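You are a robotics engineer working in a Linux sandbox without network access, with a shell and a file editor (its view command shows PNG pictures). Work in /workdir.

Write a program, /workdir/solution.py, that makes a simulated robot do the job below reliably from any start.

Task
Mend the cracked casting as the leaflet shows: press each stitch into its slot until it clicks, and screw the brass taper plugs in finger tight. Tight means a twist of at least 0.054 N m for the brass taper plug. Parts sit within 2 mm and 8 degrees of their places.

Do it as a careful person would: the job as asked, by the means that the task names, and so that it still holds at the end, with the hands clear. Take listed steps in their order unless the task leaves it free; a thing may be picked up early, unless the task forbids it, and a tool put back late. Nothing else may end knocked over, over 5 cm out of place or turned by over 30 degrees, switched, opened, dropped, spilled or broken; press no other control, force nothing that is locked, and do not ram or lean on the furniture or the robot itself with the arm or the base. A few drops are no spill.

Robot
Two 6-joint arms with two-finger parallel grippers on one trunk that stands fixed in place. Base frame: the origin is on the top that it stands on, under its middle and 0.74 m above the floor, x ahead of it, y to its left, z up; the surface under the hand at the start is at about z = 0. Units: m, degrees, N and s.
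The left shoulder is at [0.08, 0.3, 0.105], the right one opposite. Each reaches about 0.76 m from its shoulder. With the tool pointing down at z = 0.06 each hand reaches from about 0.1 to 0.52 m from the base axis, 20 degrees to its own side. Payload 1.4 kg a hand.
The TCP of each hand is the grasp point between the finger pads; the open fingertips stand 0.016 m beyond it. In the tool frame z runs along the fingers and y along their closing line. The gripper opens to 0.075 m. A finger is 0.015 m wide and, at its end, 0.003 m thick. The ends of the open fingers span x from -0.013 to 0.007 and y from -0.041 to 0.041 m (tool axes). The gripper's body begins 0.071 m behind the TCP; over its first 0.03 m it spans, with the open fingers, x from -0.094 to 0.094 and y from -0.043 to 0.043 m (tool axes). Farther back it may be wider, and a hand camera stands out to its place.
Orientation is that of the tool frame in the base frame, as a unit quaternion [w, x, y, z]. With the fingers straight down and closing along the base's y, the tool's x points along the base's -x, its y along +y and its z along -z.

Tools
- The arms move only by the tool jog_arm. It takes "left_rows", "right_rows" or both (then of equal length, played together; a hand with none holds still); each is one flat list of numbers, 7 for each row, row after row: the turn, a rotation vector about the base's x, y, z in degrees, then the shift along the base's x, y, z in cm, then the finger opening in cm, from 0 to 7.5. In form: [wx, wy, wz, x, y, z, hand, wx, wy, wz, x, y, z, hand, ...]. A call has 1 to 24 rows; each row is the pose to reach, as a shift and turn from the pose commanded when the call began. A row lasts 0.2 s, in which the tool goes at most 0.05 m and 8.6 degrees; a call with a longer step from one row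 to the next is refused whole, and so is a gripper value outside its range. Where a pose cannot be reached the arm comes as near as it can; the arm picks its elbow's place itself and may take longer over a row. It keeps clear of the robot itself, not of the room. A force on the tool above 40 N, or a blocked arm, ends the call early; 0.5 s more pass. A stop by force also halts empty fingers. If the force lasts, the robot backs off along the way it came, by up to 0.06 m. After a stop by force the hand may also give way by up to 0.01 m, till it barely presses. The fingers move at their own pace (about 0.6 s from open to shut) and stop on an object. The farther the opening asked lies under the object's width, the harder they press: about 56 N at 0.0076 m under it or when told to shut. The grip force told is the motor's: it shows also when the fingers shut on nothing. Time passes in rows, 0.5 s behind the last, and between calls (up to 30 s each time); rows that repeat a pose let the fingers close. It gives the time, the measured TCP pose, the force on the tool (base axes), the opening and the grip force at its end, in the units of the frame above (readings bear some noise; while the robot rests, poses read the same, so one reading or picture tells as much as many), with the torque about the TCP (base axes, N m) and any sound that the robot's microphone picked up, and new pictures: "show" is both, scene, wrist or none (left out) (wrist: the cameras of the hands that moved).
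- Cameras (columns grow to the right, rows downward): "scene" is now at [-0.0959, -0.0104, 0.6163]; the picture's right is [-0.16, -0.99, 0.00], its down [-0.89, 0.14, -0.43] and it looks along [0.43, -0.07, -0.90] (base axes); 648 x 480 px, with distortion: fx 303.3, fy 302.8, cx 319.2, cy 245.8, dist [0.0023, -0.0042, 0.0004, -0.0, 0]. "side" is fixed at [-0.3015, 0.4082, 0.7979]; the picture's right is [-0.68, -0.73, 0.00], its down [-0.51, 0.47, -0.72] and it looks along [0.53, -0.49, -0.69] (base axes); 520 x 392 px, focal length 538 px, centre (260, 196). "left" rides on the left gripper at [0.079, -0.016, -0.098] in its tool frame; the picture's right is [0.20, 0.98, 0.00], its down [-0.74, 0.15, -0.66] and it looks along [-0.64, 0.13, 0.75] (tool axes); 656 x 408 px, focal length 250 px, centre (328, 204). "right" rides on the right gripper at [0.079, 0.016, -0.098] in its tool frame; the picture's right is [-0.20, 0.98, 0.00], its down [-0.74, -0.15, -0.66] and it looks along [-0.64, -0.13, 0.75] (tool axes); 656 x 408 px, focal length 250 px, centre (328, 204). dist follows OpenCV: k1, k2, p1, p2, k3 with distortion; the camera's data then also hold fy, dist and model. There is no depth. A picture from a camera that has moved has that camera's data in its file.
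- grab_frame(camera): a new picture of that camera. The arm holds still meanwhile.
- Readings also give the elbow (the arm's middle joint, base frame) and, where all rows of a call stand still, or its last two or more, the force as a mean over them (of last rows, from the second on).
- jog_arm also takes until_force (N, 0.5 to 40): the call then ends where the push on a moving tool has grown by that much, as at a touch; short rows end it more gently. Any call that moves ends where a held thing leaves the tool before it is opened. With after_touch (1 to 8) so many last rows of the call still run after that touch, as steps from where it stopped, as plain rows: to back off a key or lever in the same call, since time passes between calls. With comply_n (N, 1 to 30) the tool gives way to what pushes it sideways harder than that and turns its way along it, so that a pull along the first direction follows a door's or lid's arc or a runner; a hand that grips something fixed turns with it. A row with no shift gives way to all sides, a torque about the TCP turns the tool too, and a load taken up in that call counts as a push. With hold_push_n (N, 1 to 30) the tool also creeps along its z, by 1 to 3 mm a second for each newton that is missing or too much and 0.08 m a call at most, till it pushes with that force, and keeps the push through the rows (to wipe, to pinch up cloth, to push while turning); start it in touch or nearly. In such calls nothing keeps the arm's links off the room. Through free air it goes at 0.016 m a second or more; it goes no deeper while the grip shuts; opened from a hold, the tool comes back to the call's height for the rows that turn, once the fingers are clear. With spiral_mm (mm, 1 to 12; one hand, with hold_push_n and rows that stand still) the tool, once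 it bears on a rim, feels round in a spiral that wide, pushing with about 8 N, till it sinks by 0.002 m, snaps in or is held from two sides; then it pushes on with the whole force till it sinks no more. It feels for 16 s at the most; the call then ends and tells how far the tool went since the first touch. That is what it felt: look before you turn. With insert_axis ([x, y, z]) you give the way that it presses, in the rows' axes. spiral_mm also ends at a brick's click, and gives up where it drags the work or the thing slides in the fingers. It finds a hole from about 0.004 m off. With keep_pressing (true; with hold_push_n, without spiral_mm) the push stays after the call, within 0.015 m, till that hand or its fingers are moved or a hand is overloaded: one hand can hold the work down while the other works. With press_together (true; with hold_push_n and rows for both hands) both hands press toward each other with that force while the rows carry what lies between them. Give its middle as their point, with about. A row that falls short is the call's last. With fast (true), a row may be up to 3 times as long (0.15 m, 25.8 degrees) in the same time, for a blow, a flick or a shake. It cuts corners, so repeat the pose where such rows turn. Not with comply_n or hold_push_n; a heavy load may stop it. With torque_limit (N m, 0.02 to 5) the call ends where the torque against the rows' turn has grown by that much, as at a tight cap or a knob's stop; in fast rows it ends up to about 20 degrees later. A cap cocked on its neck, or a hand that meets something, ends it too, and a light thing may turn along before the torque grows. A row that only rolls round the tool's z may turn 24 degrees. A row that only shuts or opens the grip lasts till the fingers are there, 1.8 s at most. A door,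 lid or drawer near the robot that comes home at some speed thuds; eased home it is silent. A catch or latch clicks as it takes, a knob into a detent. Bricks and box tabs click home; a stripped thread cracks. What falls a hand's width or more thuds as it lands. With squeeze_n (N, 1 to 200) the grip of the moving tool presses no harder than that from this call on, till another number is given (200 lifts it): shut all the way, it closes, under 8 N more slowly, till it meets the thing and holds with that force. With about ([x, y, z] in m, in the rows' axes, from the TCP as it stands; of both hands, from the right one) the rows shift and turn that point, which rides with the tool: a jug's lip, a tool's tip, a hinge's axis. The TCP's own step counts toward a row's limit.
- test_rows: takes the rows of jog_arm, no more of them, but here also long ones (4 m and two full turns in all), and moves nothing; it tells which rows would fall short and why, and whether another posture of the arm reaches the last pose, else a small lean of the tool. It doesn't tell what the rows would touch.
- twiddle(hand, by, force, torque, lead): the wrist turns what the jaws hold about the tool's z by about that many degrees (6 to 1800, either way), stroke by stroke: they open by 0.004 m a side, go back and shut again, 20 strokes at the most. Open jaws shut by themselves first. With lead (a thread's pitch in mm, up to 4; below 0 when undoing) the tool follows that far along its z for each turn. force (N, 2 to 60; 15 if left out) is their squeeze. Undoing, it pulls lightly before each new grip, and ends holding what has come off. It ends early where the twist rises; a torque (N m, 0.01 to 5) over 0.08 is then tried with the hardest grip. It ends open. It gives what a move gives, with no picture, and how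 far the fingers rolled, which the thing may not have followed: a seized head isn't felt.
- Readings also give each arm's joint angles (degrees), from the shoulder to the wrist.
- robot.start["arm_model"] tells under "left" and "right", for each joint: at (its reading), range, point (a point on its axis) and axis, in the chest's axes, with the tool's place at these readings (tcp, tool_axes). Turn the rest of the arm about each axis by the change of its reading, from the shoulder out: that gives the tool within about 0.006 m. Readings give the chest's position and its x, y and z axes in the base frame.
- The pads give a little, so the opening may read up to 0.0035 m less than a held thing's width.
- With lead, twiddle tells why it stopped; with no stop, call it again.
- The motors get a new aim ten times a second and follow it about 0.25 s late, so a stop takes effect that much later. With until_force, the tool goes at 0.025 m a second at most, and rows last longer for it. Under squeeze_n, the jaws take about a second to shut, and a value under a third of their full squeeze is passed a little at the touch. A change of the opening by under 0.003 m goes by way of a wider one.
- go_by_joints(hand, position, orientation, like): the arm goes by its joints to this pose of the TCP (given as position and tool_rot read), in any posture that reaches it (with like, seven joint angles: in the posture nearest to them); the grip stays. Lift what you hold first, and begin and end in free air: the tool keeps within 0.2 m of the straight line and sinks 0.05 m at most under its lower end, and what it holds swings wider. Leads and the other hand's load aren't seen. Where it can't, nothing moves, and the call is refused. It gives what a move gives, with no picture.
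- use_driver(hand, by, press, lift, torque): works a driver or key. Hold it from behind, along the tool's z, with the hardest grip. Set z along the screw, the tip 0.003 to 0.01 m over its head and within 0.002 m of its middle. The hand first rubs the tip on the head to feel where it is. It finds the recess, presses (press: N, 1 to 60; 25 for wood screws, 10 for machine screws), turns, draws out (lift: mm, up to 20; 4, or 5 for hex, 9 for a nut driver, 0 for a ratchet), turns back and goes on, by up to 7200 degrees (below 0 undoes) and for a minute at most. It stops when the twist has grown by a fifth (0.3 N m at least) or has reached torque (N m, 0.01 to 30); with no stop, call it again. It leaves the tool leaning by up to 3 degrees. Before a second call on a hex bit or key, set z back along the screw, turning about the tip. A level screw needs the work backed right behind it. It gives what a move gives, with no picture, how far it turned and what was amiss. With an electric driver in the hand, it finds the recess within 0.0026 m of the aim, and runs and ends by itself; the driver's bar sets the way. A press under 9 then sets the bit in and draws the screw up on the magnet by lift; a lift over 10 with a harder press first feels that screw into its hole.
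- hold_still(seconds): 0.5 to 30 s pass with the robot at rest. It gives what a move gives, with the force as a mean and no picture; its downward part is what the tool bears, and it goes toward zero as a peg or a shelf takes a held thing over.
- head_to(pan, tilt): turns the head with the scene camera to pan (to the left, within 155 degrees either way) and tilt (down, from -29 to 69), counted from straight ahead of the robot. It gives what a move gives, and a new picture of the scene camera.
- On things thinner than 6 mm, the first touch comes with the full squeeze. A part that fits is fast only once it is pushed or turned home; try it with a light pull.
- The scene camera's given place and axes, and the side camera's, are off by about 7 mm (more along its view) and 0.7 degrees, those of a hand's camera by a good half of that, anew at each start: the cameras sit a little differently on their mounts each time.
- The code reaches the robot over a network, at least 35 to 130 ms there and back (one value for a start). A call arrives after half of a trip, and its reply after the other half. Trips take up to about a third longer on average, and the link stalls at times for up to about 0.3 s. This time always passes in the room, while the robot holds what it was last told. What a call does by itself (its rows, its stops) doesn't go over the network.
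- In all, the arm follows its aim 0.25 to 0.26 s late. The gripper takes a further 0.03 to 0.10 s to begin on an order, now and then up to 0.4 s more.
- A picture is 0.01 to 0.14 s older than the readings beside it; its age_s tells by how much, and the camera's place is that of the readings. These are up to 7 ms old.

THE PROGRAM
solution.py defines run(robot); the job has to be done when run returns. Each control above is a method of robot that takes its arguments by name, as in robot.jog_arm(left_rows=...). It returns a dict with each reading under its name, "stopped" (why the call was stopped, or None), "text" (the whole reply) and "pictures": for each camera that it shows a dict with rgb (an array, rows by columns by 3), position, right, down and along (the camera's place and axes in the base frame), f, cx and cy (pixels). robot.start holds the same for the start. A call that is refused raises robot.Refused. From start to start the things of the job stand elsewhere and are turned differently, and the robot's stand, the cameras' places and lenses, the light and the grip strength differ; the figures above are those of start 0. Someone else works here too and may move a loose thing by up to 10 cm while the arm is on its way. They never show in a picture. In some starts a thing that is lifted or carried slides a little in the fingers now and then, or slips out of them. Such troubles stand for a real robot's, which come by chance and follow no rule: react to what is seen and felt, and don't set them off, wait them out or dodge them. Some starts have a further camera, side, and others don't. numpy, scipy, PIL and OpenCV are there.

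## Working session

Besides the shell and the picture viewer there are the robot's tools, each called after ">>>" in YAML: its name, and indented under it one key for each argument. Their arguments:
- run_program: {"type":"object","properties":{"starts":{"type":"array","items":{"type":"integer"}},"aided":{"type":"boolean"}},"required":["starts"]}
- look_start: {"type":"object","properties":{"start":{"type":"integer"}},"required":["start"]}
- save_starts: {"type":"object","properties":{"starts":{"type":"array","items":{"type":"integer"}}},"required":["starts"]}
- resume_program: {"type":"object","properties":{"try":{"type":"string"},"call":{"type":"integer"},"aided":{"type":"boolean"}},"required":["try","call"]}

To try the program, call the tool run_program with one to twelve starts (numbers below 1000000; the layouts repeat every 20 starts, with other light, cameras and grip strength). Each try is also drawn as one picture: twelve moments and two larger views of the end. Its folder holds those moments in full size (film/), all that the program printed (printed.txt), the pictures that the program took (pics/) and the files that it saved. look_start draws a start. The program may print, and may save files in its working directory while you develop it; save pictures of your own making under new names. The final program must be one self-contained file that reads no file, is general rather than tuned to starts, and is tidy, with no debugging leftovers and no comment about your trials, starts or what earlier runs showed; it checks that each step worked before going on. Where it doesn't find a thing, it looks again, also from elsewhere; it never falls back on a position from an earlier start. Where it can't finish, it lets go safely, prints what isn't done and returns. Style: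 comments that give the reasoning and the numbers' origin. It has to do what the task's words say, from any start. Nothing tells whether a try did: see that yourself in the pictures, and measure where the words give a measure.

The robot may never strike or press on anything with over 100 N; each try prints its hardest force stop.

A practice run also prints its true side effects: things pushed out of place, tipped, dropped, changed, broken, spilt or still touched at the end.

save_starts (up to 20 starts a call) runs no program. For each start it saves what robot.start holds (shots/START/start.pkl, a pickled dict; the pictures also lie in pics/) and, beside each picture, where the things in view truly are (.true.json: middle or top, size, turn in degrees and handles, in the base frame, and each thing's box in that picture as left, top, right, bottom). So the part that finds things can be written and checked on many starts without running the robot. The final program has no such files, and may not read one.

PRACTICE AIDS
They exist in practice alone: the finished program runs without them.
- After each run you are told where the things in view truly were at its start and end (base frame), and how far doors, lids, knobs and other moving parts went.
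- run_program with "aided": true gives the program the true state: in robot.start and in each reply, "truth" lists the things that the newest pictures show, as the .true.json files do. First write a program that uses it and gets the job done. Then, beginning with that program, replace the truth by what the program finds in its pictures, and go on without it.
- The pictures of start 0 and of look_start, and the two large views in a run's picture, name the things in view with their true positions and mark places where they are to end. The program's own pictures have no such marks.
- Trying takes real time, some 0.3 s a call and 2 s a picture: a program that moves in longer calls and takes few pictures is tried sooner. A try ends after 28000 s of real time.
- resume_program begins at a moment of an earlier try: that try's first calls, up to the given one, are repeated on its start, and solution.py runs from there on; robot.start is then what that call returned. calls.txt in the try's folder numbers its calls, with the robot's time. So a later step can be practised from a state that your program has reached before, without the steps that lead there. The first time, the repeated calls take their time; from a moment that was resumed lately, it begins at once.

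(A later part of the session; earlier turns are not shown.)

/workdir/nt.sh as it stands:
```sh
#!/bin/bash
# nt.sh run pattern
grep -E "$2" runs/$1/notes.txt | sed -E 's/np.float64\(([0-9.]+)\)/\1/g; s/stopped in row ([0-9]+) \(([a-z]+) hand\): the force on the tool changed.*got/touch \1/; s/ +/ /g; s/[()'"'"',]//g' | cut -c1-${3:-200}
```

>>> run_program:
  starts: [40,42,43,44,50,51,52,54,58,59]
  aided: true

```text
start 40: the program ran to its end; ended at 2161 s after 2001 calls; force stops 0; side effects: none; picture: runs/035_start40/film.png
truly, at the start (base frame, m): long stitch middle [0.337, 0.109, 0.009], turned 74.0 degrees; brass taper plug middle [0.334, -0.074, 0.018], turned -69.0 degrees; medium stitch middle [0.127, 0.045, 0.009], turned 54.0 degrees; brass taper plug middle [0.345, -0.296, 0.018], turned 179.0 degrees; medium stitch middle [0.197, -0.04, 0.009], turned -113.0 degrees; brass taper plug middle [0.327, -0.477, 0.018], turned 16.0 degrees; short stitch middle [0.259, 0.193, 0.009], turned -168.0 degrees; brass taper plug middle [0.161, -0.255, 0.006], turned 3.0 degrees; short stitch middle [0.184, 0.214, 0.009], turned -42.0 degrees; brass taper plug middle [0.125, -0.222, 0.018], turned -97.0 degrees; leaflet middle [0.514, -0.246, 0.133], turned -91.0 degrees; yellow plug middle [0.285, 0.337, 0.006], turned 179.0 degrees; winding tester middle [0.41, 0.455, 0.055], turned -90.0 degrees; black plug middle [0.253, 0.281, 0.006], turned 179.0 degrees; blue plug middle [0.221, 0.337, 0.006], turned 179.0 degrees; drilled block middle [0.24, -0.42, 0.011], turned -90.0 degrees
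truly, at the end (base frame, m): long stitch middle [0.244, -0.082, 0.025], turned -90.0 degrees; brass taper plug middle [0.248, -0.103, 0.031], turned -78.0 degrees; medium stitch middle [0.246, -0.124, 0.025], turned -90.0 degrees; brass taper plug middle [0.24, -0.145, 0.031], turned 161.0 degrees; medium stitch middle [0.234, -0.166, 0.025], turned -90.0 degrees; brass taper plug middle [0.231, -0.187, 0.031], turned 41.0 degrees; short stitch middle [0.248, -0.25, 0.025], turned 90.0 degrees; brass taper plug middle [0.251, -0.271, 0.031], turned -140.0 degrees; short stitch middle [0.235, -0.208, 0.025], turned -90.0 degrees; brass taper plug middle [0.242, -0.229, 0.031], turned 101.0 degrees; drilled block middle [0.24, -0.42, 0.011], turned -90.0 degrees; red plug middle [0.157, 0.337, 0.006], turned 179.0 degrees; blue plug middle [0.221, 0.337, 0.006], turned 179.0 degrees; grey plug middle [0.125, 0.281, 0.006], turned 179.0 degrees; yellow plug middle [0.285, 0.337, 0.006], turned 179.0 degrees; brown plug middle [0.189, 0.281, 0.006], turned 179.0 degrees
Place 2: the arm was held up; trying again.
At a medium part, the fingers met something on the way down; trying another way.
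All five stitches clicked home, and all five plugs are tight.

start 42: the program ran to its end; ended at 1775 s after 1018 calls; force stops 0; side effects: none; picture: runs/035_start42/film.png
truly, at the start (base frame, m): long stitch middle [0.246, -0.004, 0.009], turned 118.0 degrees; brass taper plug middle [0.464, -0.244, 0.018], turned -133.0 degrees; medium stitch middle [0.414, 0.053, 0.009], turned 54.0 degrees; brass taper plug middle [0.424, -0.227, 0.018], turned 32.0 degrees; medium stitch middle [0.205, 0.157, 0.009], turned 171.0 degrees; brass taper plug middle [0.268, -0.366, 0.006], turned -151.0 degrees; short stitch middle [0.446, -0.001, 0.009], turned 124.0 degrees; brass taper plug middle [0.242, -0.415, 0.018], turned -92.0 degrees; short stitch middle [0.425, 0.172, 0.009], turned 82.0 degrees; brass taper plug middle [0.271, -0.393, 0.018], turned 151.0 degrees; black plug middle [0.353, 0.331, 0.006], turned 179.0 degrees; yellow plug middle [0.385, 0.387, 0.006], turned 179.0 degrees; brown plug middle [0.289, 0.331, 0.006], turned 179.0 degrees; blue plug middle [0.321, 0.387, 0.006], turned 179.0 degrees; red plug middle [0.257, 0.387, 0.006], turned 179.0 degrees; drilled block middle [0.216, -0.282, 0.011], turned -77.0 degrees
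truly, at the end (base frame, m): long stitch middle [0.344, -0.032, 0.025], turned 90.0 degrees; brass taper plug middle [0.331, -0.137, 0.031], turned -133.0 degrees; medium stitch middle [0.334, -0.116, 0.025], turned -90.0 degrees; brass taper plug middle [0.342, -0.179, 0.031], turned 45.0 degrees; medium stitch middle [0.346, -0.074, 0.025], turned 90.0 degrees; brass taper plug middle [0.351, -0.221, 0.031], turned 47.0 degrees; short stitch middle [0.335, -0.158, 0.025], turned 90.0 degrees; brass taper plug middle [0.348, -0.053, 0.031], turned -108.0 degrees; short stitch middle [0.348, -0.2, 0.025], turned -90.0 degrees; brass taper plug middle [0.34, -0.095, 0.031], turned 107.0 degrees; red plug middle [0.257, 0.387, 0.006], turned 179.0 degrees; grey plug middle [0.225, 0.331, 0.006], turned 179.0 degrees; drilled block middle [0.216, -0.282, 0.011], turned -77.0 degrees; blue plug middle [0.321, 0.387, 0.006], turned 179.0 degrees; brown plug middle [0.289, 0.331, 0.006], turned 179.0 degrees; yellow plug middle [0.385, 0.387, 0.006], turned 179.0 degrees
All five stitches clicked home, and all five plugs are tight.

start 43: the program ran to its end; ended at 1830 s after 1954 calls; force stops 0; side effects: none; picture: runs/035_start43/film.png
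truly, at the start (base frame, m): long stitch middle [0.326, 0.274, 0.009], turned -130.0 degrees; brass taper plug middle [0.35, -0.195, 0.018], turned 178.0 degrees; medium stitch middle [0.139, 0.202, 0.009], turned 31.0 degrees; brass taper plug middle [0.124, -0.336, 0.018], turned 40.0 degrees; medium stitch middle [0.127, 0.114, 0.009], turned 8.0 degrees; brass taper plug middle [0.129, -0.123, 0.018], turned 42.0 degrees; short stitch middle [0.192, 0.064, 0.009], turned -86.0 degrees; brass taper plug middle [0.129, -0.011, 0.018], turned 56.0 degrees; short stitch middle [0.349, 0.181, 0.009], turned 80.0 degrees; brass taper plug middle [0.337, -0.319, 0.018], turned -68.0 degrees; drilled block middle [0.24, -0.32, 0.011], turned -90.0 degrees; black plug middle [0.253, 0.381, 0.006], turned 179.0 degrees; leaflet middle [0.529, -0.14, 0.133], turned -96.0 degrees; yellow plug middle [0.285, 0.437, 0.006], turned 179.0 degrees; grooved block middle [0.24, 0.18, 0.01], turned -90.0 degrees; winding tester middle [0.41, 0.555, 0.055], turned -90.0 degrees
truly, at the end (base frame, m): long stitch middle [0.244, 0.018, 0.025], turned -90.0 degrees; brass taper plug middle [0.24, -0.045, 0.031], turned 102.0 degrees; medium stitch middle [0.234, -0.066, 0.025], turned -90.0 degrees; brass taper plug middle [0.251, -0.171, 0.031], turned 41.0 degrees; medium stitch middle [0.246, -0.024, 0.025], turned -91.0 degrees; brass taper plug middle [0.242, -0.129, 0.031], turned 42.0 degrees; short stitch middle [0.235, -0.108, 0.025], turned 90.0 degrees; brass taper plug middle [0.248, -0.003, 0.031], turned 41.0 degrees; short stitch middle [0.248, -0.15, 0.025], turned -90.0 degrees; brass taper plug middle [0.231, -0.087, 0.031], turned -139.0 degrees; blue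 plug middle [0.221, 0.437, 0.006], turned 179.0 degrees; brown plug middle [0.189, 0.381, 0.006], turned 179.0 degrees; yellow plug middle [0.285, 0.437, 0.006], turned 179.0 degrees; black plug middle [0.253, 0.381, 0.006], turned 179.0 degrees; yellow cloth middle [0.23, -0.766, 0.015], its own corners [[0.179, -0.763, 0.001], [0.183, -0.844, 0.001], [0.272, -0.78, 0.001], [0.232, -0.673, 0.001]], 25% lying open; drilled block middle [0.24, -0.32, 0.011], turned -90.0 degrees
At a medium part, the fingers met something on the way down; trying another way.
All five stitches clicked home, and all five plugs are tight.

start 44: the program ran to its end; ended at 1764 s after 1437 calls; force stops 0; side effects: none; picture: runs/035_start44/film.png
truly, at the start (base frame, m): long stitch middle [0.173, -0.068, 0.009], turned -7.0 degrees; brass taper plug middle [0.205, -0.611, 0.018], turned -64.0 degrees; medium stitch middle [0.272, 0.132, 0.009], turned -149.0 degrees; brass taper plug middle [0.335, -0.237, 0.018], turned -174.0 degrees; medium stitch middle [0.185, 0.028, 0.009], turned 25.0 degrees; brass taper plug middle [0.341, -0.508, 0.018], turned -158.0 degrees; short stitch middle [0.36, -0.293, 0.009], turned -30.0 degrees; brass taper plug middle [0.242, -0.47, 0.029], turned -56.0 degrees; short stitch middle [0.324, 0.151, 0.009], turned 103.0 degrees; brass taper plug middle [0.16, -0.509, 0.018], turned -47.0 degrees; leaflet middle [0.523, -0.302, 0.133], turned -87.0 degrees; winding tester middle [0.41, 0.405, 0.055], turned -90.0 degrees; yellow plug middle [0.285, 0.287, 0.006], turned 179.0 degrees; black plug middle [0.253, 0.231, 0.006], turned 179.0 degrees; blue plug middle [0.221, 0.287, 0.006], turned 179.0 degrees; drilled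 block middle [0.266, -0.471, 0.011], turned -92.0 degrees
truly, at the end (base frame, m): long stitch middle [0.244, -0.132, 0.025], turned -90.0 degrees; brass taper plug middle [0.251, -0.321, 0.031], turned -80.0 degrees; medium stitch middle [0.246, -0.174, 0.025], turned 90.0 degrees; brass taper plug middle [0.242, -0.279, 0.031], turned 161.0 degrees; medium stitch middle [0.234, -0.216, 0.025], turned -90.0 degrees; brass taper plug middle [0.24, -0.195, 0.031], turned 161.0 degrees; short stitch middle [0.235, -0.258, 0.025], turned -90.0 degrees; brass taper plug middle [0.248, -0.153, 0.031], turned -81.0 degrees; short stitch middle [0.248, -0.3, 0.025], turned -90.0 degrees; brass taper plug middle [0.231, -0.237, 0.031], turned -80.0 degrees; drilled block middle [0.266, -0.471, 0.011], turned -92.0 degrees; red plug middle [0.157, 0.287, 0.006], turned 179.0 degrees; blue plug middle [0.221, 0.287, 0.006], turned 179.0 degrees; electric motor middle [0.385, 0.67, 0.073], turned -90.0 degrees; grey plug middle [0.125, 0.231, 0.006], turned 179.0 degrees; yellow plug middle [0.285, 0.287, 0.006], turned 179.0 degrees
All five stitches clicked home, and all five plugs are tight.

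start 50: the program ran to its end; ended at 1150 s after 656 calls; force stops 0; side effects: none; picture: runs/035_start50/film.png
truly, at the start (base frame, m): long stitch middle [0.131, -0.101, 0.009], turned 97.0 degrees; brass taper plug middle [0.223, -0.56, 0.018], turned 13.0 degrees; medium stitch middle [0.342, 0.085, 0.009], turned 2.0 degrees; brass taper plug middle [0.31, -0.344, 0.018], turned -50.0 degrees; medium stitch middle [0.37, 0.157, 0.005], turned -54.0 degrees; brass taper plug middle [0.336, -0.419, 0.006], turned 55.0 degrees; short stitch middle [0.14, -0.024, 0.009], turned -73.0 degrees; brass taper plug middle [0.144, -0.335, 0.018], turned -139.0 degrees; short stitch middle [0.134, -0.16, 0.009], turned -39.0 degrees; brass taper plug middle [0.173, -0.43, 0.006], turned 87.0 degrees; drilled block middle [0.259, -0.409, 0.011], turned -112.0 degrees; black plug middle [0.364, 0.195, 0.006], turned 149.0 degrees; yellow plug middle [0.285, 0.337, 0.006], turned 179.0 degrees; winding tester middle [0.41, 0.455, 0.055], turned -90.0 degrees; blue plug middle [0.221, 0.337, 0.006], turned 179.0 degrees; brown plug middle [0.189, 0.281, 0.006], turned 179.0 degrees
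truly, at the end (base frame, m): long stitch middle [0.244, -0.082, 0.025], turned -90.0 degrees; brass taper plug middle [0.223, -0.56, 0.018], turned 13.0 degrees; medium stitch middle [0.246, -0.124, 0.025], turned -90.0 degrees; brass taper plug middle [0.31, -0.344, 0.018], turned -50.0 degrees; medium stitch middle [0.381, 0.158, 0.005], turned 11.0 degrees; brass taper plug middle [0.336, -0.419, 0.006], turned 55.0 degrees; short stitch middle [0.14, -0.024, 0.009], turned -73.0 degrees; brass taper plug middle [0.144, -0.335, 0.018], turned -139.0 degrees; short stitch middle [0.134, -0.16, 0.009], turned -39.0 degrees; brass taper plug middle [0.173, -0.43, 0.006], turned 87.0 degrees; red plug middle [0.157, 0.337, 0.006], turned 179.0 degrees; drilled block middle [0.259, -0.409, 0.011], turned -112.0 degrees; blue plug middle [0.221, 0.337, 0.006], turned 179.0 degrees; grey plug middle [0.125, 0.281, 0.006], turned 179.0 degrees; brown plug middle [0.189, 0.281, 0.006], turned 179.0 degrees; yellow plug middle [0.285, 0.337, 0.006], turned 179.0 degrees
Place 3: no free way; trying again.
Traceback (most recent call last):
  File "solution.py", line 2140, in run
    job.fill(done)
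    ~~~~~~~~^^^^^^
  File "solution.py", line 2229, in fill
    dump(self,'fill%d.pkl'%index);return _fill(self,index)
                                         ~~~~~^^^^^^^^^^^^
  File "solution.py", line 2044, in fill
    raise Trouble(f"no {kind} part was found that a hand can take")
<run_path>.Trouble: no medium part was found that a hand can take
Stopped: no medium part was found that a hand can take.
Not done: medium (place 3), short (place 4), short (place 5), plug (place 6), plug (place 7), plug (place 8), plug (place 9), plug (place 10)

start 51: the program ran to its end; ended at 1766 s after 1050 calls; force stops 0; side effects: none; picture: runs/035_start51/film.png
truly, at the start (base frame, m): long stitch middle [0.227, 0.13, 0.009], turned 138.0 degrees; brass taper plug middle [0.458, -0.033, 0.018], turned 104.0 degrees; medium stitch middle [0.354, 0.265, 0.009], turned -101.0 degrees; brass taper plug middle [0.453, -0.078, 0.018], turned -179.0 degrees; medium stitch middle [0.244, -0.004, 0.009], turned -4.0 degrees; brass taper plug middle [0.235, -0.276, 0.018], turned -50.0 degrees; short stitch middle [0.225, -0.228, 0.009], turned 58.0 degrees; brass taper plug middle [0.308, -0.274, 0.018], turned -31.0 degrees; short stitch middle [0.446, 0.079, 0.009], turned -16.0 degrees; brass taper plug middle [0.432, -0.34, 0.018], turned 50.0 degrees; black plug middle [0.353, 0.331, 0.006], turned 179.0 degrees; drilled block middle [0.34, -0.37, 0.011], turned -90.0 degrees; yellow plug middle [0.385, 0.387, 0.006], turned 179.0 degrees; brown plug middle [0.289, 0.331, 0.006], turned 179.0 degrees; blue plug middle [0.321, 0.387, 0.006], turned 179.0 degrees; grooved block middle [0.359, 0.16, 0.01], turned -82.0 degrees
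truly, at the end (base frame, m): long stitch middle [0.344, -0.032, 0.025], turned 90.0 degrees; brass taper plug middle [0.342, -0.179, 0.031], turned 104.0 degrees; medium stitch middle [0.334, -0.116, 0.025], turned 90.0 degrees; brass taper plug middle [0.331, -0.137, 0.031], turned 43.0 degrees; medium stitch middle [0.346, -0.074, 0.025], turned -90.0 degrees; brass taper plug middle [0.348, -0.053, 0.031], turned -77.0 degrees; short stitch middle [0.335, -0.158, 0.025], turned -90.0 degrees; brass taper plug middle [0.34, -0.095, 0.031], turned -76.0 degrees; short stitch middle [0.348, -0.2, 0.025], turned -90.0 degrees; brass taper plug middle [0.351, -0.221, 0.031], turned -136.0 degrees; red plug middle [0.257, 0.387, 0.006], turned 179.0 degrees; grey plug middle [0.225, 0.331, 0.006], turned 179.0 degrees; blue plug middle [0.321, 0.387, 0.006], turned 179.0 degrees; brown plug middle [0.289, 0.331, 0.006], turned 179.0 degrees; drilled block middle [0.34, -0.37, 0.011], turned -90.0 degrees; yellow plug middle [0.385, 0.387, 0.006], turned 179.0 degrees
Place 10: the plug part is not where it was; trying again.
All five stitches clicked home, and all five plugs are tight.

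start 52: the program ran to its end; ended at 1924 s after 1128 calls; force stops 0; side effects: none; picture: runs/035_start52/film.png
truly, at the start (base frame, m): long stitch middle [0.248, 0.202, 0.009], turned 159.0 degrees; brass taper plug middle [0.415, -0.347, 0.018], turned 91.0 degrees; medium stitch middle [0.223, 0.048, 0.009], turned -41.0 degrees; brass taper plug middle [0.256, 0.001, 0.006], turned 17.0 degrees; medium stitch middle [0.446, -0.174, 0.009], turned -174.0 degrees; brass taper plug middle [0.258, -0.296, 0.018], turned 25.0 degrees; short stitch middle [0.341, 0.241, 0.009], turned 54.0 degrees; brass taper plug middle [0.425, -0.428, 0.018], turned 63.0 degrees; short stitch middle [0.46, -0.022, 0.009], turned -13.0 degrees; brass taper plug middle [0.278, -0.421, 0.018], turned 94.0 degrees; black plug middle [0.353, 0.331, 0.006], turned 179.0 degrees; yellow plug middle [0.385, 0.387, 0.006], turned 179.0 degrees; brown plug middle [0.289, 0.331, 0.006], turned 179.0 degrees; blue plug middle [0.321, 0.387, 0.006], turned 179.0 degrees; red plug middle [0.257, 0.387, 0.006], turned 179.0 degrees; grooved block middle [0.34, 0.13, 0.01], turned -90.0 degrees
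truly, at the end (base frame, m): long stitch middle [0.344, -0.032, 0.025], turned 90.0 degrees; brass taper plug middle [0.351, -0.221, 0.031], turned 45.0 degrees; medium stitch middle [0.334, -0.116, 0.025], turned -90.0 degrees; brass taper plug middle [0.342, -0.179, 0.031], turned 107.0 degrees; medium stitch middle [0.346, -0.074, 0.025], turned 90.0 degrees; brass taper plug middle [0.331, -0.137, 0.031], turned 46.0 degrees; short stitch middle [0.348, -0.2, 0.025], turned -90.0 degrees; brass taper plug middle [0.34, -0.095, 0.031], turned 46.0 degrees; short stitch middle [0.335, -0.158, 0.025], turned -90.0 degrees; brass taper plug middle [0.348, -0.053, 0.031], turned 106.0 degrees; red plug middle [0.257, 0.387, 0.006], turned 179.0 degrees; grey plug middle [0.225, 0.331, 0.006], turned 179.0 degrees; blue plug middle [0.321, 0.387, 0.006], turned 179.0 degrees; brown plug middle [0.289, 0.331, 0.006], turned 179.0 degrees; drilled block middle [0.212, -0.256, 0.011], turned -100.0 degrees; yellow plug middle [0.385, 0.387, 0.006], turned 179.0 degrees
Place 9: the table was not where it should be; trying again.
Place 9: the table was not where it should be; trying again.
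Place 9: the plug part is not where it was; trying again.
At a plug part, the fingers did not close on the part; trying another way.
Place 10: the plug part is not where it was; trying again.
All five stitches clicked home, and all five plugs are tight.

start 54: the program ran to its end; ended at 1922 s after 1168 calls; force stops 0; side effects: none; picture: runs/035_start54/film.png
truly, at the start (base frame, m): long stitch middle [0.244, 0.102, 0.009], turned 101.0 degrees; brass taper plug middle [0.223, -0.36, 0.018], turned -44.0 degrees; medium stitch middle [0.357, 0.166, 0.009], turned -143.0 degrees; brass taper plug middle [0.285, -0.509, 0.018], turned 95.0 degrees; medium stitch middle [0.264, 0.028, 0.009], turned 162.0 degrees; brass taper plug middle [0.452, -0.33, 0.018], turned 17.0 degrees; short stitch middle [0.248, -0.066, 0.009], turned -112.0 degrees; brass taper plug middle [0.331, -0.235, 0.031], turned 15.0 degrees; short stitch middle [0.436, -0.138, 0.009], turned -134.0 degrees; brass taper plug middle [0.255, -0.444, 0.006], turned 67.0 degrees; yellow plug middle [0.385, 0.287, 0.006], turned 179.0 degrees; black plug middle [0.353, 0.231, 0.006], turned 179.0 degrees; blue plug middle [0.321, 0.287, 0.006], turned 179.0 degrees; winding tester middle [0.51, 0.405, 0.055], turned -90.0 degrees; brown plug middle [0.289, 0.231, 0.006], turned 179.0 degrees; red plug middle [0.257, 0.287, 0.006], turned 179.0 degrees
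truly, at the end (base frame, m): long stitch middle [0.344, -0.132, 0.025], turned 90.0 degrees; brass taper plug middle [0.348, -0.153, 0.031], turned -17.0 degrees; medium stitch middle [0.334, -0.216, 0.025], turned 90.0 degrees; brass taper plug middle [0.342, -0.279, 0.031], turned 103.0 degrees; medium stitch middle [0.346, -0.174, 0.025], turned 90.0 degrees; brass taper plug middle [0.34, -0.195, 0.031], turned -78.0 degrees; short stitch middle [0.335, -0.258, 0.025], turned 89.0 degrees; brass taper plug middle [0.331, -0.237, 0.031], turned -17.0 degrees; short stitch middle [0.348, -0.3, 0.025], turned -91.0 degrees; brass taper plug middle [0.351, -0.321, 0.031], turned 163.0 degrees; drilled block middle [0.321, -0.441, 0.011], turned -70.0 degrees; red plug middle [0.257, 0.287, 0.006], turned 179.0 degrees; grey plug middle [0.225, 0.231, 0.006], turned 179.0 degrees; blue plug middle [0.321, 0.287, 0.006], turned 179.0 degrees; brown plug middle [0.289, 0.231, 0.006], turned 179.0 degrees; yellow plug middle [0.385, 0.287, 0.006], turned 179.0 degrees
Place 3: the part does not go in; trying again.
All five stitches clicked home, and all five plugs are tight.

start 58: the program ran to its end; ended at 1796 s after 1369 calls; force stops 0; side effects: none; picture: runs/035_start58/film.png
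truly, at the start (base frame, m): long stitch middle [0.348, 0.224, 0.009], turned -165.0 degrees; brass taper plug middle [0.4, -0.464, 0.018], turned 113.0 degrees; medium stitch middle [0.369, 0.014, 0.009], turned -57.0 degrees; brass taper plug middle [0.221, -0.431, 0.018], turned 46.0 degrees; medium stitch middle [0.206, 0.039, 0.009], turned 138.0 degrees; brass taper plug middle [0.354, -0.404, 0.018], turned 115.0 degrees; short stitch middle [0.224, 0.123, 0.015], turned -113.0 degrees; brass taper plug middle [0.208, -0.49, 0.018], turned 81.0 degrees; short stitch middle [0.296, 0.204, 0.009], turned 146.0 degrees; brass taper plug middle [0.192, -0.229, 0.018], turned 94.0 degrees; yellow plug middle [0.335, 0.337, 0.006], turned 179.0 degrees; black plug middle [0.303, 0.281, 0.006], turned 179.0 degrees; blue plug middle [0.271, 0.337, 0.006], turned 179.0 degrees; winding tester middle [0.46, 0.455, 0.055], turned -90.0 degrees; brown plug middle [0.239, 0.281, 0.006], turned 179.0 degrees; drilled block middle [0.29, -0.42, 0.011], turned -90.0 degrees
truly, at the end (base frame, m): long stitch middle [0.294, -0.082, 0.025], turned 90.0 degrees; brass taper plug middle [0.29, -0.145, 0.031], turned 103.0 degrees; medium stitch middle [0.284, -0.166, 0.025], turned -90.0 degrees; brass taper plug middle [0.281, -0.187, 0.031], turned 45.0 degrees; medium stitch middle [0.296, -0.124, 0.025], turned 90.0 degrees; brass taper plug middle [0.301, -0.271, 0.031], turned 104.0 degrees; short stitch middle [0.298, -0.25, 0.025], turned -90.0 degrees; brass taper plug middle [0.292, -0.229, 0.031], turned 102.0 degrees; short stitch middle [0.285, -0.208, 0.025], turned 90.0 degrees; brass taper plug middle [0.298, -0.103, 0.031], turned 105.0 degrees;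 drilled block middle [0.29, -0.42, 0.011], turned -90.0 degrees; red plug middle [0.207, 0.337, 0.006], turned 179.0 degrees; blue plug middle [0.271, 0.337, 0.006], turned 179.0 degrees; grey plug middle [0.175, 0.281, 0.006], turned 179.0 degrees; brown plug middle [0.239, 0.281, 0.006], turned 179.0 degrees; yellow plug middle [0.335, 0.337, 0.006], turned 179.0 degrees
All five stitches clicked home, and all five plugs are tight.

start 59: the program ran to its end; ended at 1655 s after 1174 calls; force stops 0; side effects: none; picture: runs/035_start59/film.png
truly, at the start (base frame, m): long stitch middle [0.125, -0.06, 0.009], turned -131.0 degrees; brass taper plug middle [0.362, -0.496, 0.018], turned -121.0 degrees; medium stitch middle [0.32, 0.082, 0.009], turned -121.0 degrees; brass taper plug middle [0.174, -0.62, 0.018], turned 111.0 degrees; medium stitch middle [0.254, 0.11, 0.009], turned -120.0 degrees; brass taper plug middle [0.354, -0.417, 0.018], turned 150.0 degrees; short stitch middle [0.119, -0.124, 0.009], turned 132.0 degrees; brass taper plug middle [0.13, -0.499, 0.018], turned 119.0 degrees; short stitch middle [0.154, 0.04, 0.009], turned 158.0 degrees; winding tester middle [0.41, 0.355, 0.055], turned -90.0 degrees; leaflet middle [0.529, -0.218, 0.133], turned -90.0 degrees; yellow plug middle [0.285, 0.237, 0.006], turned 179.0 degrees; wiring chart middle [0.584, 0.43, 0.198], turned -90.0 degrees; black plug middle [0.253, 0.181, 0.006], turned 179.0 degrees; blue plug middle [0.221, 0.237, 0.006], turned 179.0 degrees; brown plug middle [0.189, 0.181, 0.006], turned 179.0 degrees
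truly, at the end (base frame, m): long stitch middle [0.244, -0.182, 0.025], turned -90.0 degrees; brass taper plug middle [0.24, -0.245, 0.031], turned -133.0 degrees; medium stitch middle [0.246, -0.224, 0.025], turned 90.0 degrees; brass taper plug middle [0.242, -0.329, 0.031], turned 106.0 degrees; medium stitch middle [0.234, -0.266, 0.025], turned 90.0 degrees; brass taper plug middle [0.248, -0.203, 0.031], turned 105.0 degrees; short stitch middle [0.235, -0.308, 0.025], turned 90.0 degrees; brass taper plug middle [0.231, -0.287, 0.031], turned 106.0 degrees; short stitch middle [0.248, -0.35, 0.025], turned 90.0 degrees; brass taper plug middle [0.251, -0.371, 0.031], turned 167.0 degrees; drilled block middle [0.24, -0.52, 0.011], turned -90.0 degrees; electric motor middle [0.385, 0.62, 0.073], turned -90.0 degrees; red plug middle [0.157, 0.237, 0.006], turned 179.0 degrees; blue plug middle [0.221, 0.237, 0.006], turned 179.0 degrees; winding tester middle [0.41, 0.355, 0.055], turned -90.0 degrees; yellow plug middle [0.285, 0.237, 0.006], turned 179.0 degrees
All five stitches clicked home, and all five plugs are tight.
```

```bash
cd /workdir; for s in 40 42 43 44 50 51 52 54 58 59; do echo $s $(grep RSS runs/035_start$s/notes.txt | tail -1); done; for s in 50 54; do echo == $s; ./nt.sh 035_start$s "MOVE|drag|WITHDRAW|TROUBLE|FAILED|survey|refind|put down|LANDED|pressed|gripped" 170 | sed 's/array//g' | head -70; done
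```

```text
40 1664 RSS 205 20:20:14 37.7
42 1497 RSS 205 20:17:10 26.1
43 1458 RSS 185 20:17:50 24.0
44 1525 RSS 188 20:20:35 25.0
50 372 RSS 242 19:51:41 44.3
51 1435 RSS 186 20:15:37 23.8
52 1573 RSS 185 20:18:33 27.3
54 1604 RSS 185 20:20:24 24.5
58 1570 RSS 203 20:21:49 32.3
59 1411 RSS 185 20:15:03 21.0
== 50
 149 survey 12 [short 0.86 [ 127.  -160.2 8.5] short 0.83 [134.5 -24.1 8.5] plug 0.83 [ 135.7 -335.7 18. ] plug 0.81 [ 210.7 -561.6 18. ] long 0.81 ar
 185 survey 16 [short 0.87 [ 127.  -160.2 8.5] short 0.84 [134.5 -24.1 8.5] plug 0.83 [ 135.7 -335.7 18. ] plug 0.81 [ 210.7 -561.6 18. ] long 0.81 ar
 213 survey 20 [short 0.87 [ 127.  -160.2 8.5] short 0.84 [134.3 -24.  8.5] plug 0.83 [ 135.7 -335.7 18. ] medium 0.81 [337.8 82.1 8.5] plug 0.81 arra
 251 survey 24 [short 0.89 [ 127.  -160.2 8.5] short 0.84 [134.3 -24.  8.5] plug 0.84 [ 135.2 -335.  18. ] plug 0.83 [ 212.1 -561.2 18. ] medium 0.81 
 251 MOVE 0 long right insert 8.0 [ 130.3 -100.4 25.3 0. 0. -173.7] [232.2 -83.2 49.3 -0. -0. -0.6]
 276 refind long [0.95 0.65 0.80] [ 0.7 0.6 -0.9 0.1 -0.2 -0.2] | me [ 125.3 -100.4 7.6] true [ 131. -101. 9.] y97 t0
 284 gripped 9.0 | me [ 125.3 -100.4 8.5] true [ 131. -101. 9.] y97 t0
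 311 LANDED 0 lead [ 1. 0.1 -0. -0. -0. 0.1] at [ 0.2 0.2 -5.4 0. 0.2 -0.1] tips 6.6
 320 pressed 14 [ 0.1 0.1 0.4 -0.4 0.1 -0.4]
 322 MOVE 1 medium right insert 8.0 [337.9 73.3 26.3 11.9 -11.7 90.2] [ 230.8 -125.2 50.3 -0.1 -15. -0.6]
 329 refind medium [0.98 0.94 0.70] [-1.1 0.9 -0.8 0.1 0.1 0.4] | me [336.6 82.9 7.7] true [342. 85. 9.] y2 t0
 338 gripped 8.8 | me [336.6 82.9 8.5] true [342. 84. 9.] y2 t0
 361 LANDED 0 lead [ 2.1 1. -0. -0. 0. -0.7] at [ 0.2 0.2 -5.6 -0.1 0.4 -0.3] tips 8.6
 370 pressed 14 [ 0.2 -0.2 -0.1 -0.3 -0.2 0.1]
 372 MOVE 2 medium left set down 8.0 [ 365. 155.1 18.3 0. 0. -113.8] [349.5 130. 18.3 0. 0. 0. ]
 389 refind medium [0.73 0.68 0.67] [ 7.9 2.2 0.5 0.2 -2. 0.2] | me [372.5 156.6 5.5] true [370. 157. 5.] y-54 t90
 389 MOVE 2 medium left set down 8.0 [ 372.7 157.1 18.3 0. 0. -115.8] [369.6 149.8 18.3 0. 0. 30. ]
 400 refind medium [0.76 0.68 0.69] [-0.8 1.4 3. 0.3 -0.2 -0.1] | me [371.7 158. 7.9] true [370. 157. 5.] y-54 t90
 409 gripped 16.4 | me [371.7 158. 5. ] true [372. 156. 5.] y-24 t90
 425 put down [ 2.6 1.3 2.2 0.7 -0.3 -0.2] | me [372.8 151.2 5. ] true [381. 158. 5.] y-178 t90
 428 MOVE 2 medium left set down 8.0 [366.4 162.1 17.8 -25. -43.5 -56.1] [370. 120.4 23.9 -25.1 25.1 87.4]
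 428 TROUBLE no free way
 453 survey 4 [medium 0.36 [375.6 149.7 8.5]]
 478 survey 8 [medium 0.41 [374.3 157.3 8.5]]
 507 survey 12 [medium 0.41 [374.3 157.3 8.5]]
 535 survey 16 [medium 0.43 [374.6 157.5 8.5]]
 564 survey 20 [medium 0.45 [374.7 157.3 8.5]]
 586 survey 24 [medium 0.45 [374.7 157.3 8.5]]
 630 survey 28 [medium 0.46 [374.6 157.1 8.5]]
 675 survey 4 []
 698 survey 8 []
 722 survey 12 [medium 0.34 [123.1 283.7 8.5]]
 751 survey 16 [medium 0.44 [122.8 281.  8.5]]
 786 survey 20 [medium 0.44 [375.8 154.6 8.5]]
 830 survey 24 [medium 0.4 [375.6 155.  8.5]]
 858 survey 28 [medium 0.4 [375.6 155.  8.5]]
 890 survey 32 [medium 0.41 [375.6 154.9 8.5]]
 930 survey 36 [medium 0.41 [375.6 154.9 8.5]]
 974 survey 4 []
 999 survey 8 [medium 0.43 [373.4 152.2 5. ]]
 1040 survey 12 [medium 0.43 [378.2 157.5 8.5]]
 1071 survey 16 [medium 0.47 [377.9 157.6 8.5]]
 1099 survey 20 [medium 0.47 [377.9 157.6 8.5]]
 1132 survey 24 [medium 0.45 [377.3 157.2 8.5]]
== 54
 151 survey 12 [plug 0.81 [ 228.9 -370.3 18. ] medium 0.79 [360.  159.8 8.5] short 0.77 [252.7 -74.4 8.5] long 0.77 [246.  94.  8.5] plug 0.77 [ 
 151 MOVE 0 plug right set down 8.0 [ 335.1 -238. 55.2 -11.5 3.8 47.6] [ 209.5 -210. 42.8 0. 0. 0. ]
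 164 refind plug [0.93 0.88 0.89] [-0.7 -1.8 -0. -1.1 4.3 -4.5] | me [ 336. -243.4 30.6] true [ 331. -235. 31.] y15 t12
 173 gripped 11.0 | me [ 336. -243.4 30.9] true [ 331. -235. 31.] y14 t12
 186 put down [ 0.6 0.2 -1.1 -0.1 -0. 0.1] | me [ 210.6 -209.8 18. ] true [ 205. -201. 18.] y-30 t0
 190 MOVE 0 long right insert 8.0 [250.6 95. 25.3 -0. -0. 11.5] [ 353. -139.8 49.3 0. -0. 0.5]
 196 refind long [0.97 0.81 0.66] [ 1.1 -0.3 -0.5 -0. 0.2 0.1] | me [247.1 93.7 8. ] true [244. 102. 9.] y101 t0
 207 gripped 9.0 | me [247.1 93.7 8.5] true [244. 103. 9.] y101 t0
 229 LANDED 0 lead [-0.9 -1. 0. 0. -0. -0.2] at [ 0.3 0.1 -6.5 -0.1 0.1 -0.1] tips 8.3
 238 pressed 14 [-1.4 0.6 0. -0.2 0.2 -0.2]
 241 MOVE 1 medium right insert 8.0 [264.1 13.7 25.3 0. 0. 71.7] [ 344.8 -181.9 49.3 0. -0. 0.5]
 247 refind medium [0.96 0.59 0.74] [ 1.7 0.5 -0.7 0.1 -0.2 0.8] | me [267.6 19.5 7.8] true [264. 28. 9.] y162 t0
 256 gripped 8.8 | me [267.6 19.5 8.5] true [264. 28. 9.] y162 t0
 277 LANDED 0 lead [-1.2 0.2 -0. -0. 0. 0.2] at [-0.3 -0. -4.6 -0. -0.5 0.3] tips 6.8
 286 pressed 14 [-0.3 -0.3 -0.3 -0.3 -0.3 0.2]
 288 MOVE 2 medium left set down 8.0 [362.9 156.1 25.3 0. -0. -51.9] [ 407.6 165.9 25.3 -0. -0. -120. ]
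 303 refind medium [0.96 0.75 0.60] [-0.8 -0.5 -1.6 0.1 0. -0.4] | me [359.1 159.3 6.9] true [357. 166. 9.] y-143 t0
 312 gripped 8.7 | me [359.1 159.3 8.5] true [359. 167. 9.] y-143 t1
 325 put down [-1.8 3.4 -2.5 -0. 0. -0.1] | me [408.2 173.4 8.5] true [406. 182. 9.] y150 t0
 329 MOVE 2 medium right insert 8.0 [401.6 162. 25.5 20.9 -36.2 57.5] [ 325.7 -224.1 49.5 0.2 -40. 0.4]
 348 refind medium [0.94 0.90 0.90] [-0.9 -0.4 -0.8 0. 0.4 0.6] | me [407.4 173.1 7.7] true [406. 182. 9.] y150 t0
 356 gripped 8.7 | me [407.4 173.1 8.5] true [406. 182. 9.] y150 t0
 380 LANDED 0 lead [-2.3 -1.6 -0. -0. 0. -0.8] at [ 0.3 -0.2 -1.2 0.3 -0.8 -0.6] tips 5.6
 389 LANDED 1 lead [-2.5 -1.4 0. -0. 0. -0.4] at [ 0.7 -1.2 -0.3 0.3 -1. -0.5] tips 5.6
 398 LANDED 2 lead [-3. -0.6 0. -0. 0. -0. ] at [ 0.5 0.2 -1.6 -0.2 -0.9 -0.3] tips 5.6
 406 LANDED 3 lead [-3.3 -0.7 0. 0. 0. 0.2] at [ 0.4 0.3 -1.7 -0.1 -0.8 0.1] tips 5.6
 415 LANDED 4 lead [-3.3 -0.5 0. 0. 0. 0.1] at [-1.5 0.4 -0.1 0.3 -0.9 0.1] tips 5.6
 422 LANDED 5 lead [-2.8 -0.9 0. 0. 0. 0.1] at [ 1.2 -0.2 -1.1 0.4 -1. 0.4] tips 5.6
 430 LANDED 6 lead [-3. -1.2 0. 0. 0. -0.2] at [ 0.5 0.2 -1.6 -0. -1.1 -0.2] tips 5.6
 437 LANDED 7 lead [-3.6 -0.5 0. 0. 0. -0.1] at [ 0.5 0.2 -1.6 0.2 -1.1 -0. ] tips 5.6
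 444 LANDED 8 lead [-4.4 -1.5 0. 0. 0. -0.1] at [ 0.6 0.2 -1.8 0.3 -0.8 -0. ] tips 5.6
 452 LANDED 9 lead [-3.9 -1.2 0. 0. 0. -0.1] at [-4.9 -1.8 0.4 -0.1 -0.2 -0.3] tips 5.6
 460 LANDED 10 lead [-1.5 0.4 0. 0. 0. 0.2] at [ 2.1 -0.9 -0.1 0.1 -0.8 0. ] tips 5.6
 469 LANDED 11 lead [-2.4 0. 0. 0. 0. 0.1] at [ 0.8 3. -0. 0. -0.7 0.5] tips 5.6
 478 LANDED 12 lead [-2.6 -0.9 0. 0. 0. -0.2] at [ 0.2 -0.3 -1.2 0.6 -1.1 -0.3] tips 5.6
 486 LANDED 13 lead [-3.9 -1.3 0. 0. 0. 0. ] at [ 1.6 -1.4 -0.1 -0.1 -0.9 -0.1] tips 5.6
 488 TROUBLE the part does not go in
 503 put down [ 0.9 1. -0. -0.2 -0.5 -0.1] | me [231.1 11.1 8.5] true [228. 19. 9.] y89 t1
 521 survey 4 [medium 0.73 [230.2 10.4 8.5]]
 521 MOVE 2 medium right insert 8.0 [235. 10.4 25.3 -0. 0. -0.1] [ 343.6 -223.9 49.3 0. -0. 0.5]
 526 refind medium [0.98 0.75 0.62] [ 0.6 0. -0.4 -0. 0.2 -0.2] | me [230.8 10.5 8.1] true [228. 19. 9.] y89 t0
 535 gripped 8.8 | me [230.8 10.5 8.5] true [228. 19. 9.] y89 t0
 556 LANDED 0 lead [-0.7 -0.5 -0. 0. 0. -0.2] at [-0.1 0.3 -4.6 -0.1 0.3 -0.2] tips 6.4
 565 pressed 14 [-0.8 0. -0.5 -0.1 -0.2 -0. ]
 567 MOVE 3 short right insert 8.0 [258.1 -76.5 25.3 -0. -0. 158.5] [ 334.5 -266. 49.3 0. -0. 0.5]
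 576 refind short [0.95 0.38 0.91] [-0.7 1.1 0.4 -0. -0. 0.6] | me [252. -73.3 8.9] true [248. -66. 9.] y-112 t0
 584 gripped 8.7 | me [252. -73.3 8.5] true [248. -66. 9.] y-111 t0
 609 LANDED 0 lead [-0.8 -1. -0. 0. 0. -0.5] at [-0.2 -2.1 -0. -0.1 0. -0.6] tips 8.4
 616 LANDED 1 lead [-0.7 0.4 0. 0. 0. -0.1] at [ 0.2 0.2 -6.1 -0. -0.1 -0.3] tips 8.4
 624 pressed 14 [ 0.8 1.3 -0.4 0. -0.4 -0. ]
 627 MOVE 4 short right insert 8.0 [ 441.6 -146.3 26.3 -5.7 -14.3 -43.3] [ 355.3 -307.8 50.3 0.1 -15. 0.5]
 632 refind short [0.93 0.88 0.89] [-0.2 0.2 0.3 0.1 -0.1 -0. ] | me [ 440.1 -144.9 8.8] true [ 436. -138. 9.] y-134 t0
 638 gripped 8.7 | me [ 440.1 -144.9 8.5] true [ 436. -138. 9.] y-134 t0
 659 LANDED 0 lead [-0.2 0.3 -0. 0. -0. -0.5] at [-0. 0.2 -6.2 -0. 0. -0.4] tips 8.3
 668 pressed 14 [-1.4 0.8 -0.4 0.1 0.2 -0.2]
 670 MOVE 5 plug right insert 8.0 [ 228.5 -370.1 42.8 -0. 0. -15.5] [ 351.9 -161. 66.8 0. 0. 13. ]
 675 refind plug [0.87 0.81 0.81] [ 0.8 1. -1.3 -0. -0.2 0.4] | me [ 229.7 -369.2 16.7] true [ 223. -360. 18.] y-44 t0
 682 gripped 11.0 | me [ 229.7 -369.2 18. ] true [ 223. -360. 18.] y-44 t1
 705 LANDED 0 lead [-1.5 -0.2 0. 0. 0. 0. ] at [-0.1 0.3 -1.6 -0. -0.5 0.1] tips 25.1
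 898 MOVE 6 plug right insert 8.0 [ 458.2 -337.5 42.8 -0. 0. 107.4] [ 344.2 -203. 66.8 0. 0. 13. ]
 905 refind plug [0.89 0.84 0.83] [ 0.3 0.2 -0.1 -0.1 -0.1 -0.3] | me [ 458.3 -336.8 17.9] true [ 452. -330. 18.] y17 t0
 914 gripped 11.0 | me [ 458.3 -336.8 18. ] true [ 453. -330. 18.] y17 t1
 938 LANDED 0 lead [ 0.2 0.1 0. -0. 0. 0. ] at [-0.2 0.5 -1.4 0.2 0.2 -0. ] tips 25.2
 1134 MOVE 7 plug right insert 8.0 [ 210.1 -209.8 42.8 0. -0. -0.1] [ 335.6 -245.1 66.8 0. 0. 13. ]
 1139 refind plug [0.87 0.81 0.82] [-0.7 -0. -1. 0.1 -0.1 -0.2] | me [ 209.8 -209.9 17. ] true [ 205. -201. 18.] y-30 t0
 1148 gripped 11.0 | me [ 209.8 -209.9 18. ] true [ 205. -201. 18.] y-30 t1
 1170 LANDED 0 lead [ 0.4 0.1 -0. 0. 0. 0. ] at [-0.2 0.3 -1.5 0. 0.2 0.1] tips 25.6
 1362 MOVE 8 plug right insert 4.5 [ 291. -519.6 42.8 -0. 0. 4.1] [ 346.9 -287. 66.8 0. 0. 13. ]
 1367 refind plug [0.90 0.86 0.80] [ 1.5 0.5 -0.7 -0.2 -0.1 1.1] | me [ 293. -519. 17.3] true [ 285. -509. 18.] y95 t0
 1376 gripped 10.9 | me [ 293. -519. 18.] true [ 285. -510. 18.] y95 t1
```

```bash
cd /workdir && awk '$1>=356 && $1<=445' runs/035_start54/notes.txt | grep -E "watch|LANDED|reply|standing" | sed -E 's/stopped in row ([0-9]+) \(([a-z]+) hand\): the force on the tool changed.*got/touch \1/; s/ +/ /g' | cut -c1-170 | head -50; cat t39.py
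```

```text
 363 watch [ -6.4 0. -25.9 -0. 40. -0. ] False | me [ 336.4 -231.4 55.9] true [ 331. -224. 57.] y90 t0
 368 reply touch 6 None
 369 reply touch 3 None
 370 standing 14 30 [ 0.1 0.2 1.1 -0. 0.3 0.8]
 370 watch [ -5.6 0.2 -25.2 0.2 40.3 0.8] True | me [ 341.2 -232.9 32.5] true [ 336. -225. 33.] y90 t0
 376 reply touch 7 None
 378 reply touch 3 None
 379 reply touch 2 None
 380 watch [ -5.6 0.2 -25.2 0.2 40.3 0.8] True | me [ 339.1 -224.2 31.3] true [ 334. -216. 31.] y89 t1
 380 LANDED 0 lead [-2.3 -1.6 -0. -0. 0. -0.8] at [ 0.3 -0.2 -1.2 0.3 -0.8 -0.6] tips 5.6
 387 reply touch 7 None
 388 reply touch 3 None
 389 watch [ -5.6 0.2 -25.2 0.2 40.3 0.8] True | me [ 339.4 -225.2 32.2] true [ 334. -217. 32.] y89 t1
 389 LANDED 1 lead [-2.5 -1.4 0. -0. 0. -0.4] at [ 0.7 -1.2 -0.3 0.3 -1. -0.5] tips 5.6
 396 reply touch 7 None
 398 watch [ -5.6 0.2 -25.2 0.2 40.3 0.8] True | me [ 339.3 -223.8 30.9] true [ 334. -216. 31.] y89 t0
 398 LANDED 2 lead [-3. -0.6 0. -0. 0. -0. ] at [ 0.5 0.2 -1.6 -0.2 -0.9 -0.3] tips 5.6
 404 reply touch 7 None
 406 watch [ -5.6 0.2 -25.2 0.2 40.3 0.8] True | me [ 339.2 -223.7 30.8] true [ 334. -216. 31.] y89 t0
 406 LANDED 3 lead [-3.3 -0.7 0. 0. 0. 0.2] at [ 0.4 0.3 -1.7 -0.1 -0.8 0.1] tips 5.6
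 412 reply touch 7 None
 414 reply touch 3 None
 415 watch [ -5.6 0.2 -25.2 0.2 40.3 0.8] True | me [ 337.2 -223.6 32.4] true [ 332. -216. 32.] y89 t0
 415 LANDED 4 lead [-3.3 -0.5 0. 0. 0. 0.1] at [-1.5 0.4 -0.1 0.3 -0.9 0.1] tips 5.6
 422 watch [ -5.6 0.2 -25.2 0.2 40.3 0.8] True | me [ 339.9 -224.3 31.4] true [ 335. -216. 31.] y90 t0
 422 LANDED 5 lead [-2.8 -0.9 0. 0. 0. 0.1] at [ 1.2 -0.2 -1.1 0.4 -1. 0.4] tips 5.6
 428 reply touch 7 None
 429 reply touch 2 None
 430 watch [ -5.6 0.2 -25.2 0.2 40.3 0.8] True | me [ 339.3 -223.8 30.9] true [ 334. -216. 31.] y89 t0
 430 LANDED 6 lead [-3. -1.2 0. 0. 0. -0.2] at [ 0.5 0.2 -1.6 -0. -1.1 -0.2] tips 5.6
 437 watch [ -5.6 0.2 -25.2 0.2 40.3 0.8] True | me [ 339.2 -223.8 30.9] true [ 334. -216. 31.] y89 t0
 437 LANDED 7 lead [-3.6 -0.5 0. 0. 0. -0.1] at [ 0.5 0.2 -1.6 0.2 -1.1 -0. ] tips 5.6
 444 watch [ -5.6 0.2 -25.2 0.2 40.3 0.8] True | me [ 339.4 -223.8 30.7] true [ 334. -216. 31.] y89 t1
 444 LANDED 8 lead [-4.4 -1.5 0. 0. 0. -0.1] at [ 0.6 0.2 -1.8 0.3 -0.8 -0. ] tips 5.6
from off import *
from t26 import views,view_of
from t37 import crop
import sys
run=sys.argv[1];ts=[float(x) for x in sys.argv[4].split(',')];at=[float(x) for x in sys.argv[3].split(',')]
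job=undump(f'runs/{run}/{sys.argv[2]}.pkl',None);B=job.bench
p=min(B.parts,key=lambda p:norm(p.middle()[:2]/MM-at))
P=views(run);ims=[]
for t in ts:
    d=min(P,key=lambda d:abs(d['t']-t));v,rgb=view_of(d);ims.append(crop(v,B,p,float(sys.argv[5]) if len(sys.argv)>5 else 0.05));print(d['t'],d['file'])
show(ims,3)
```

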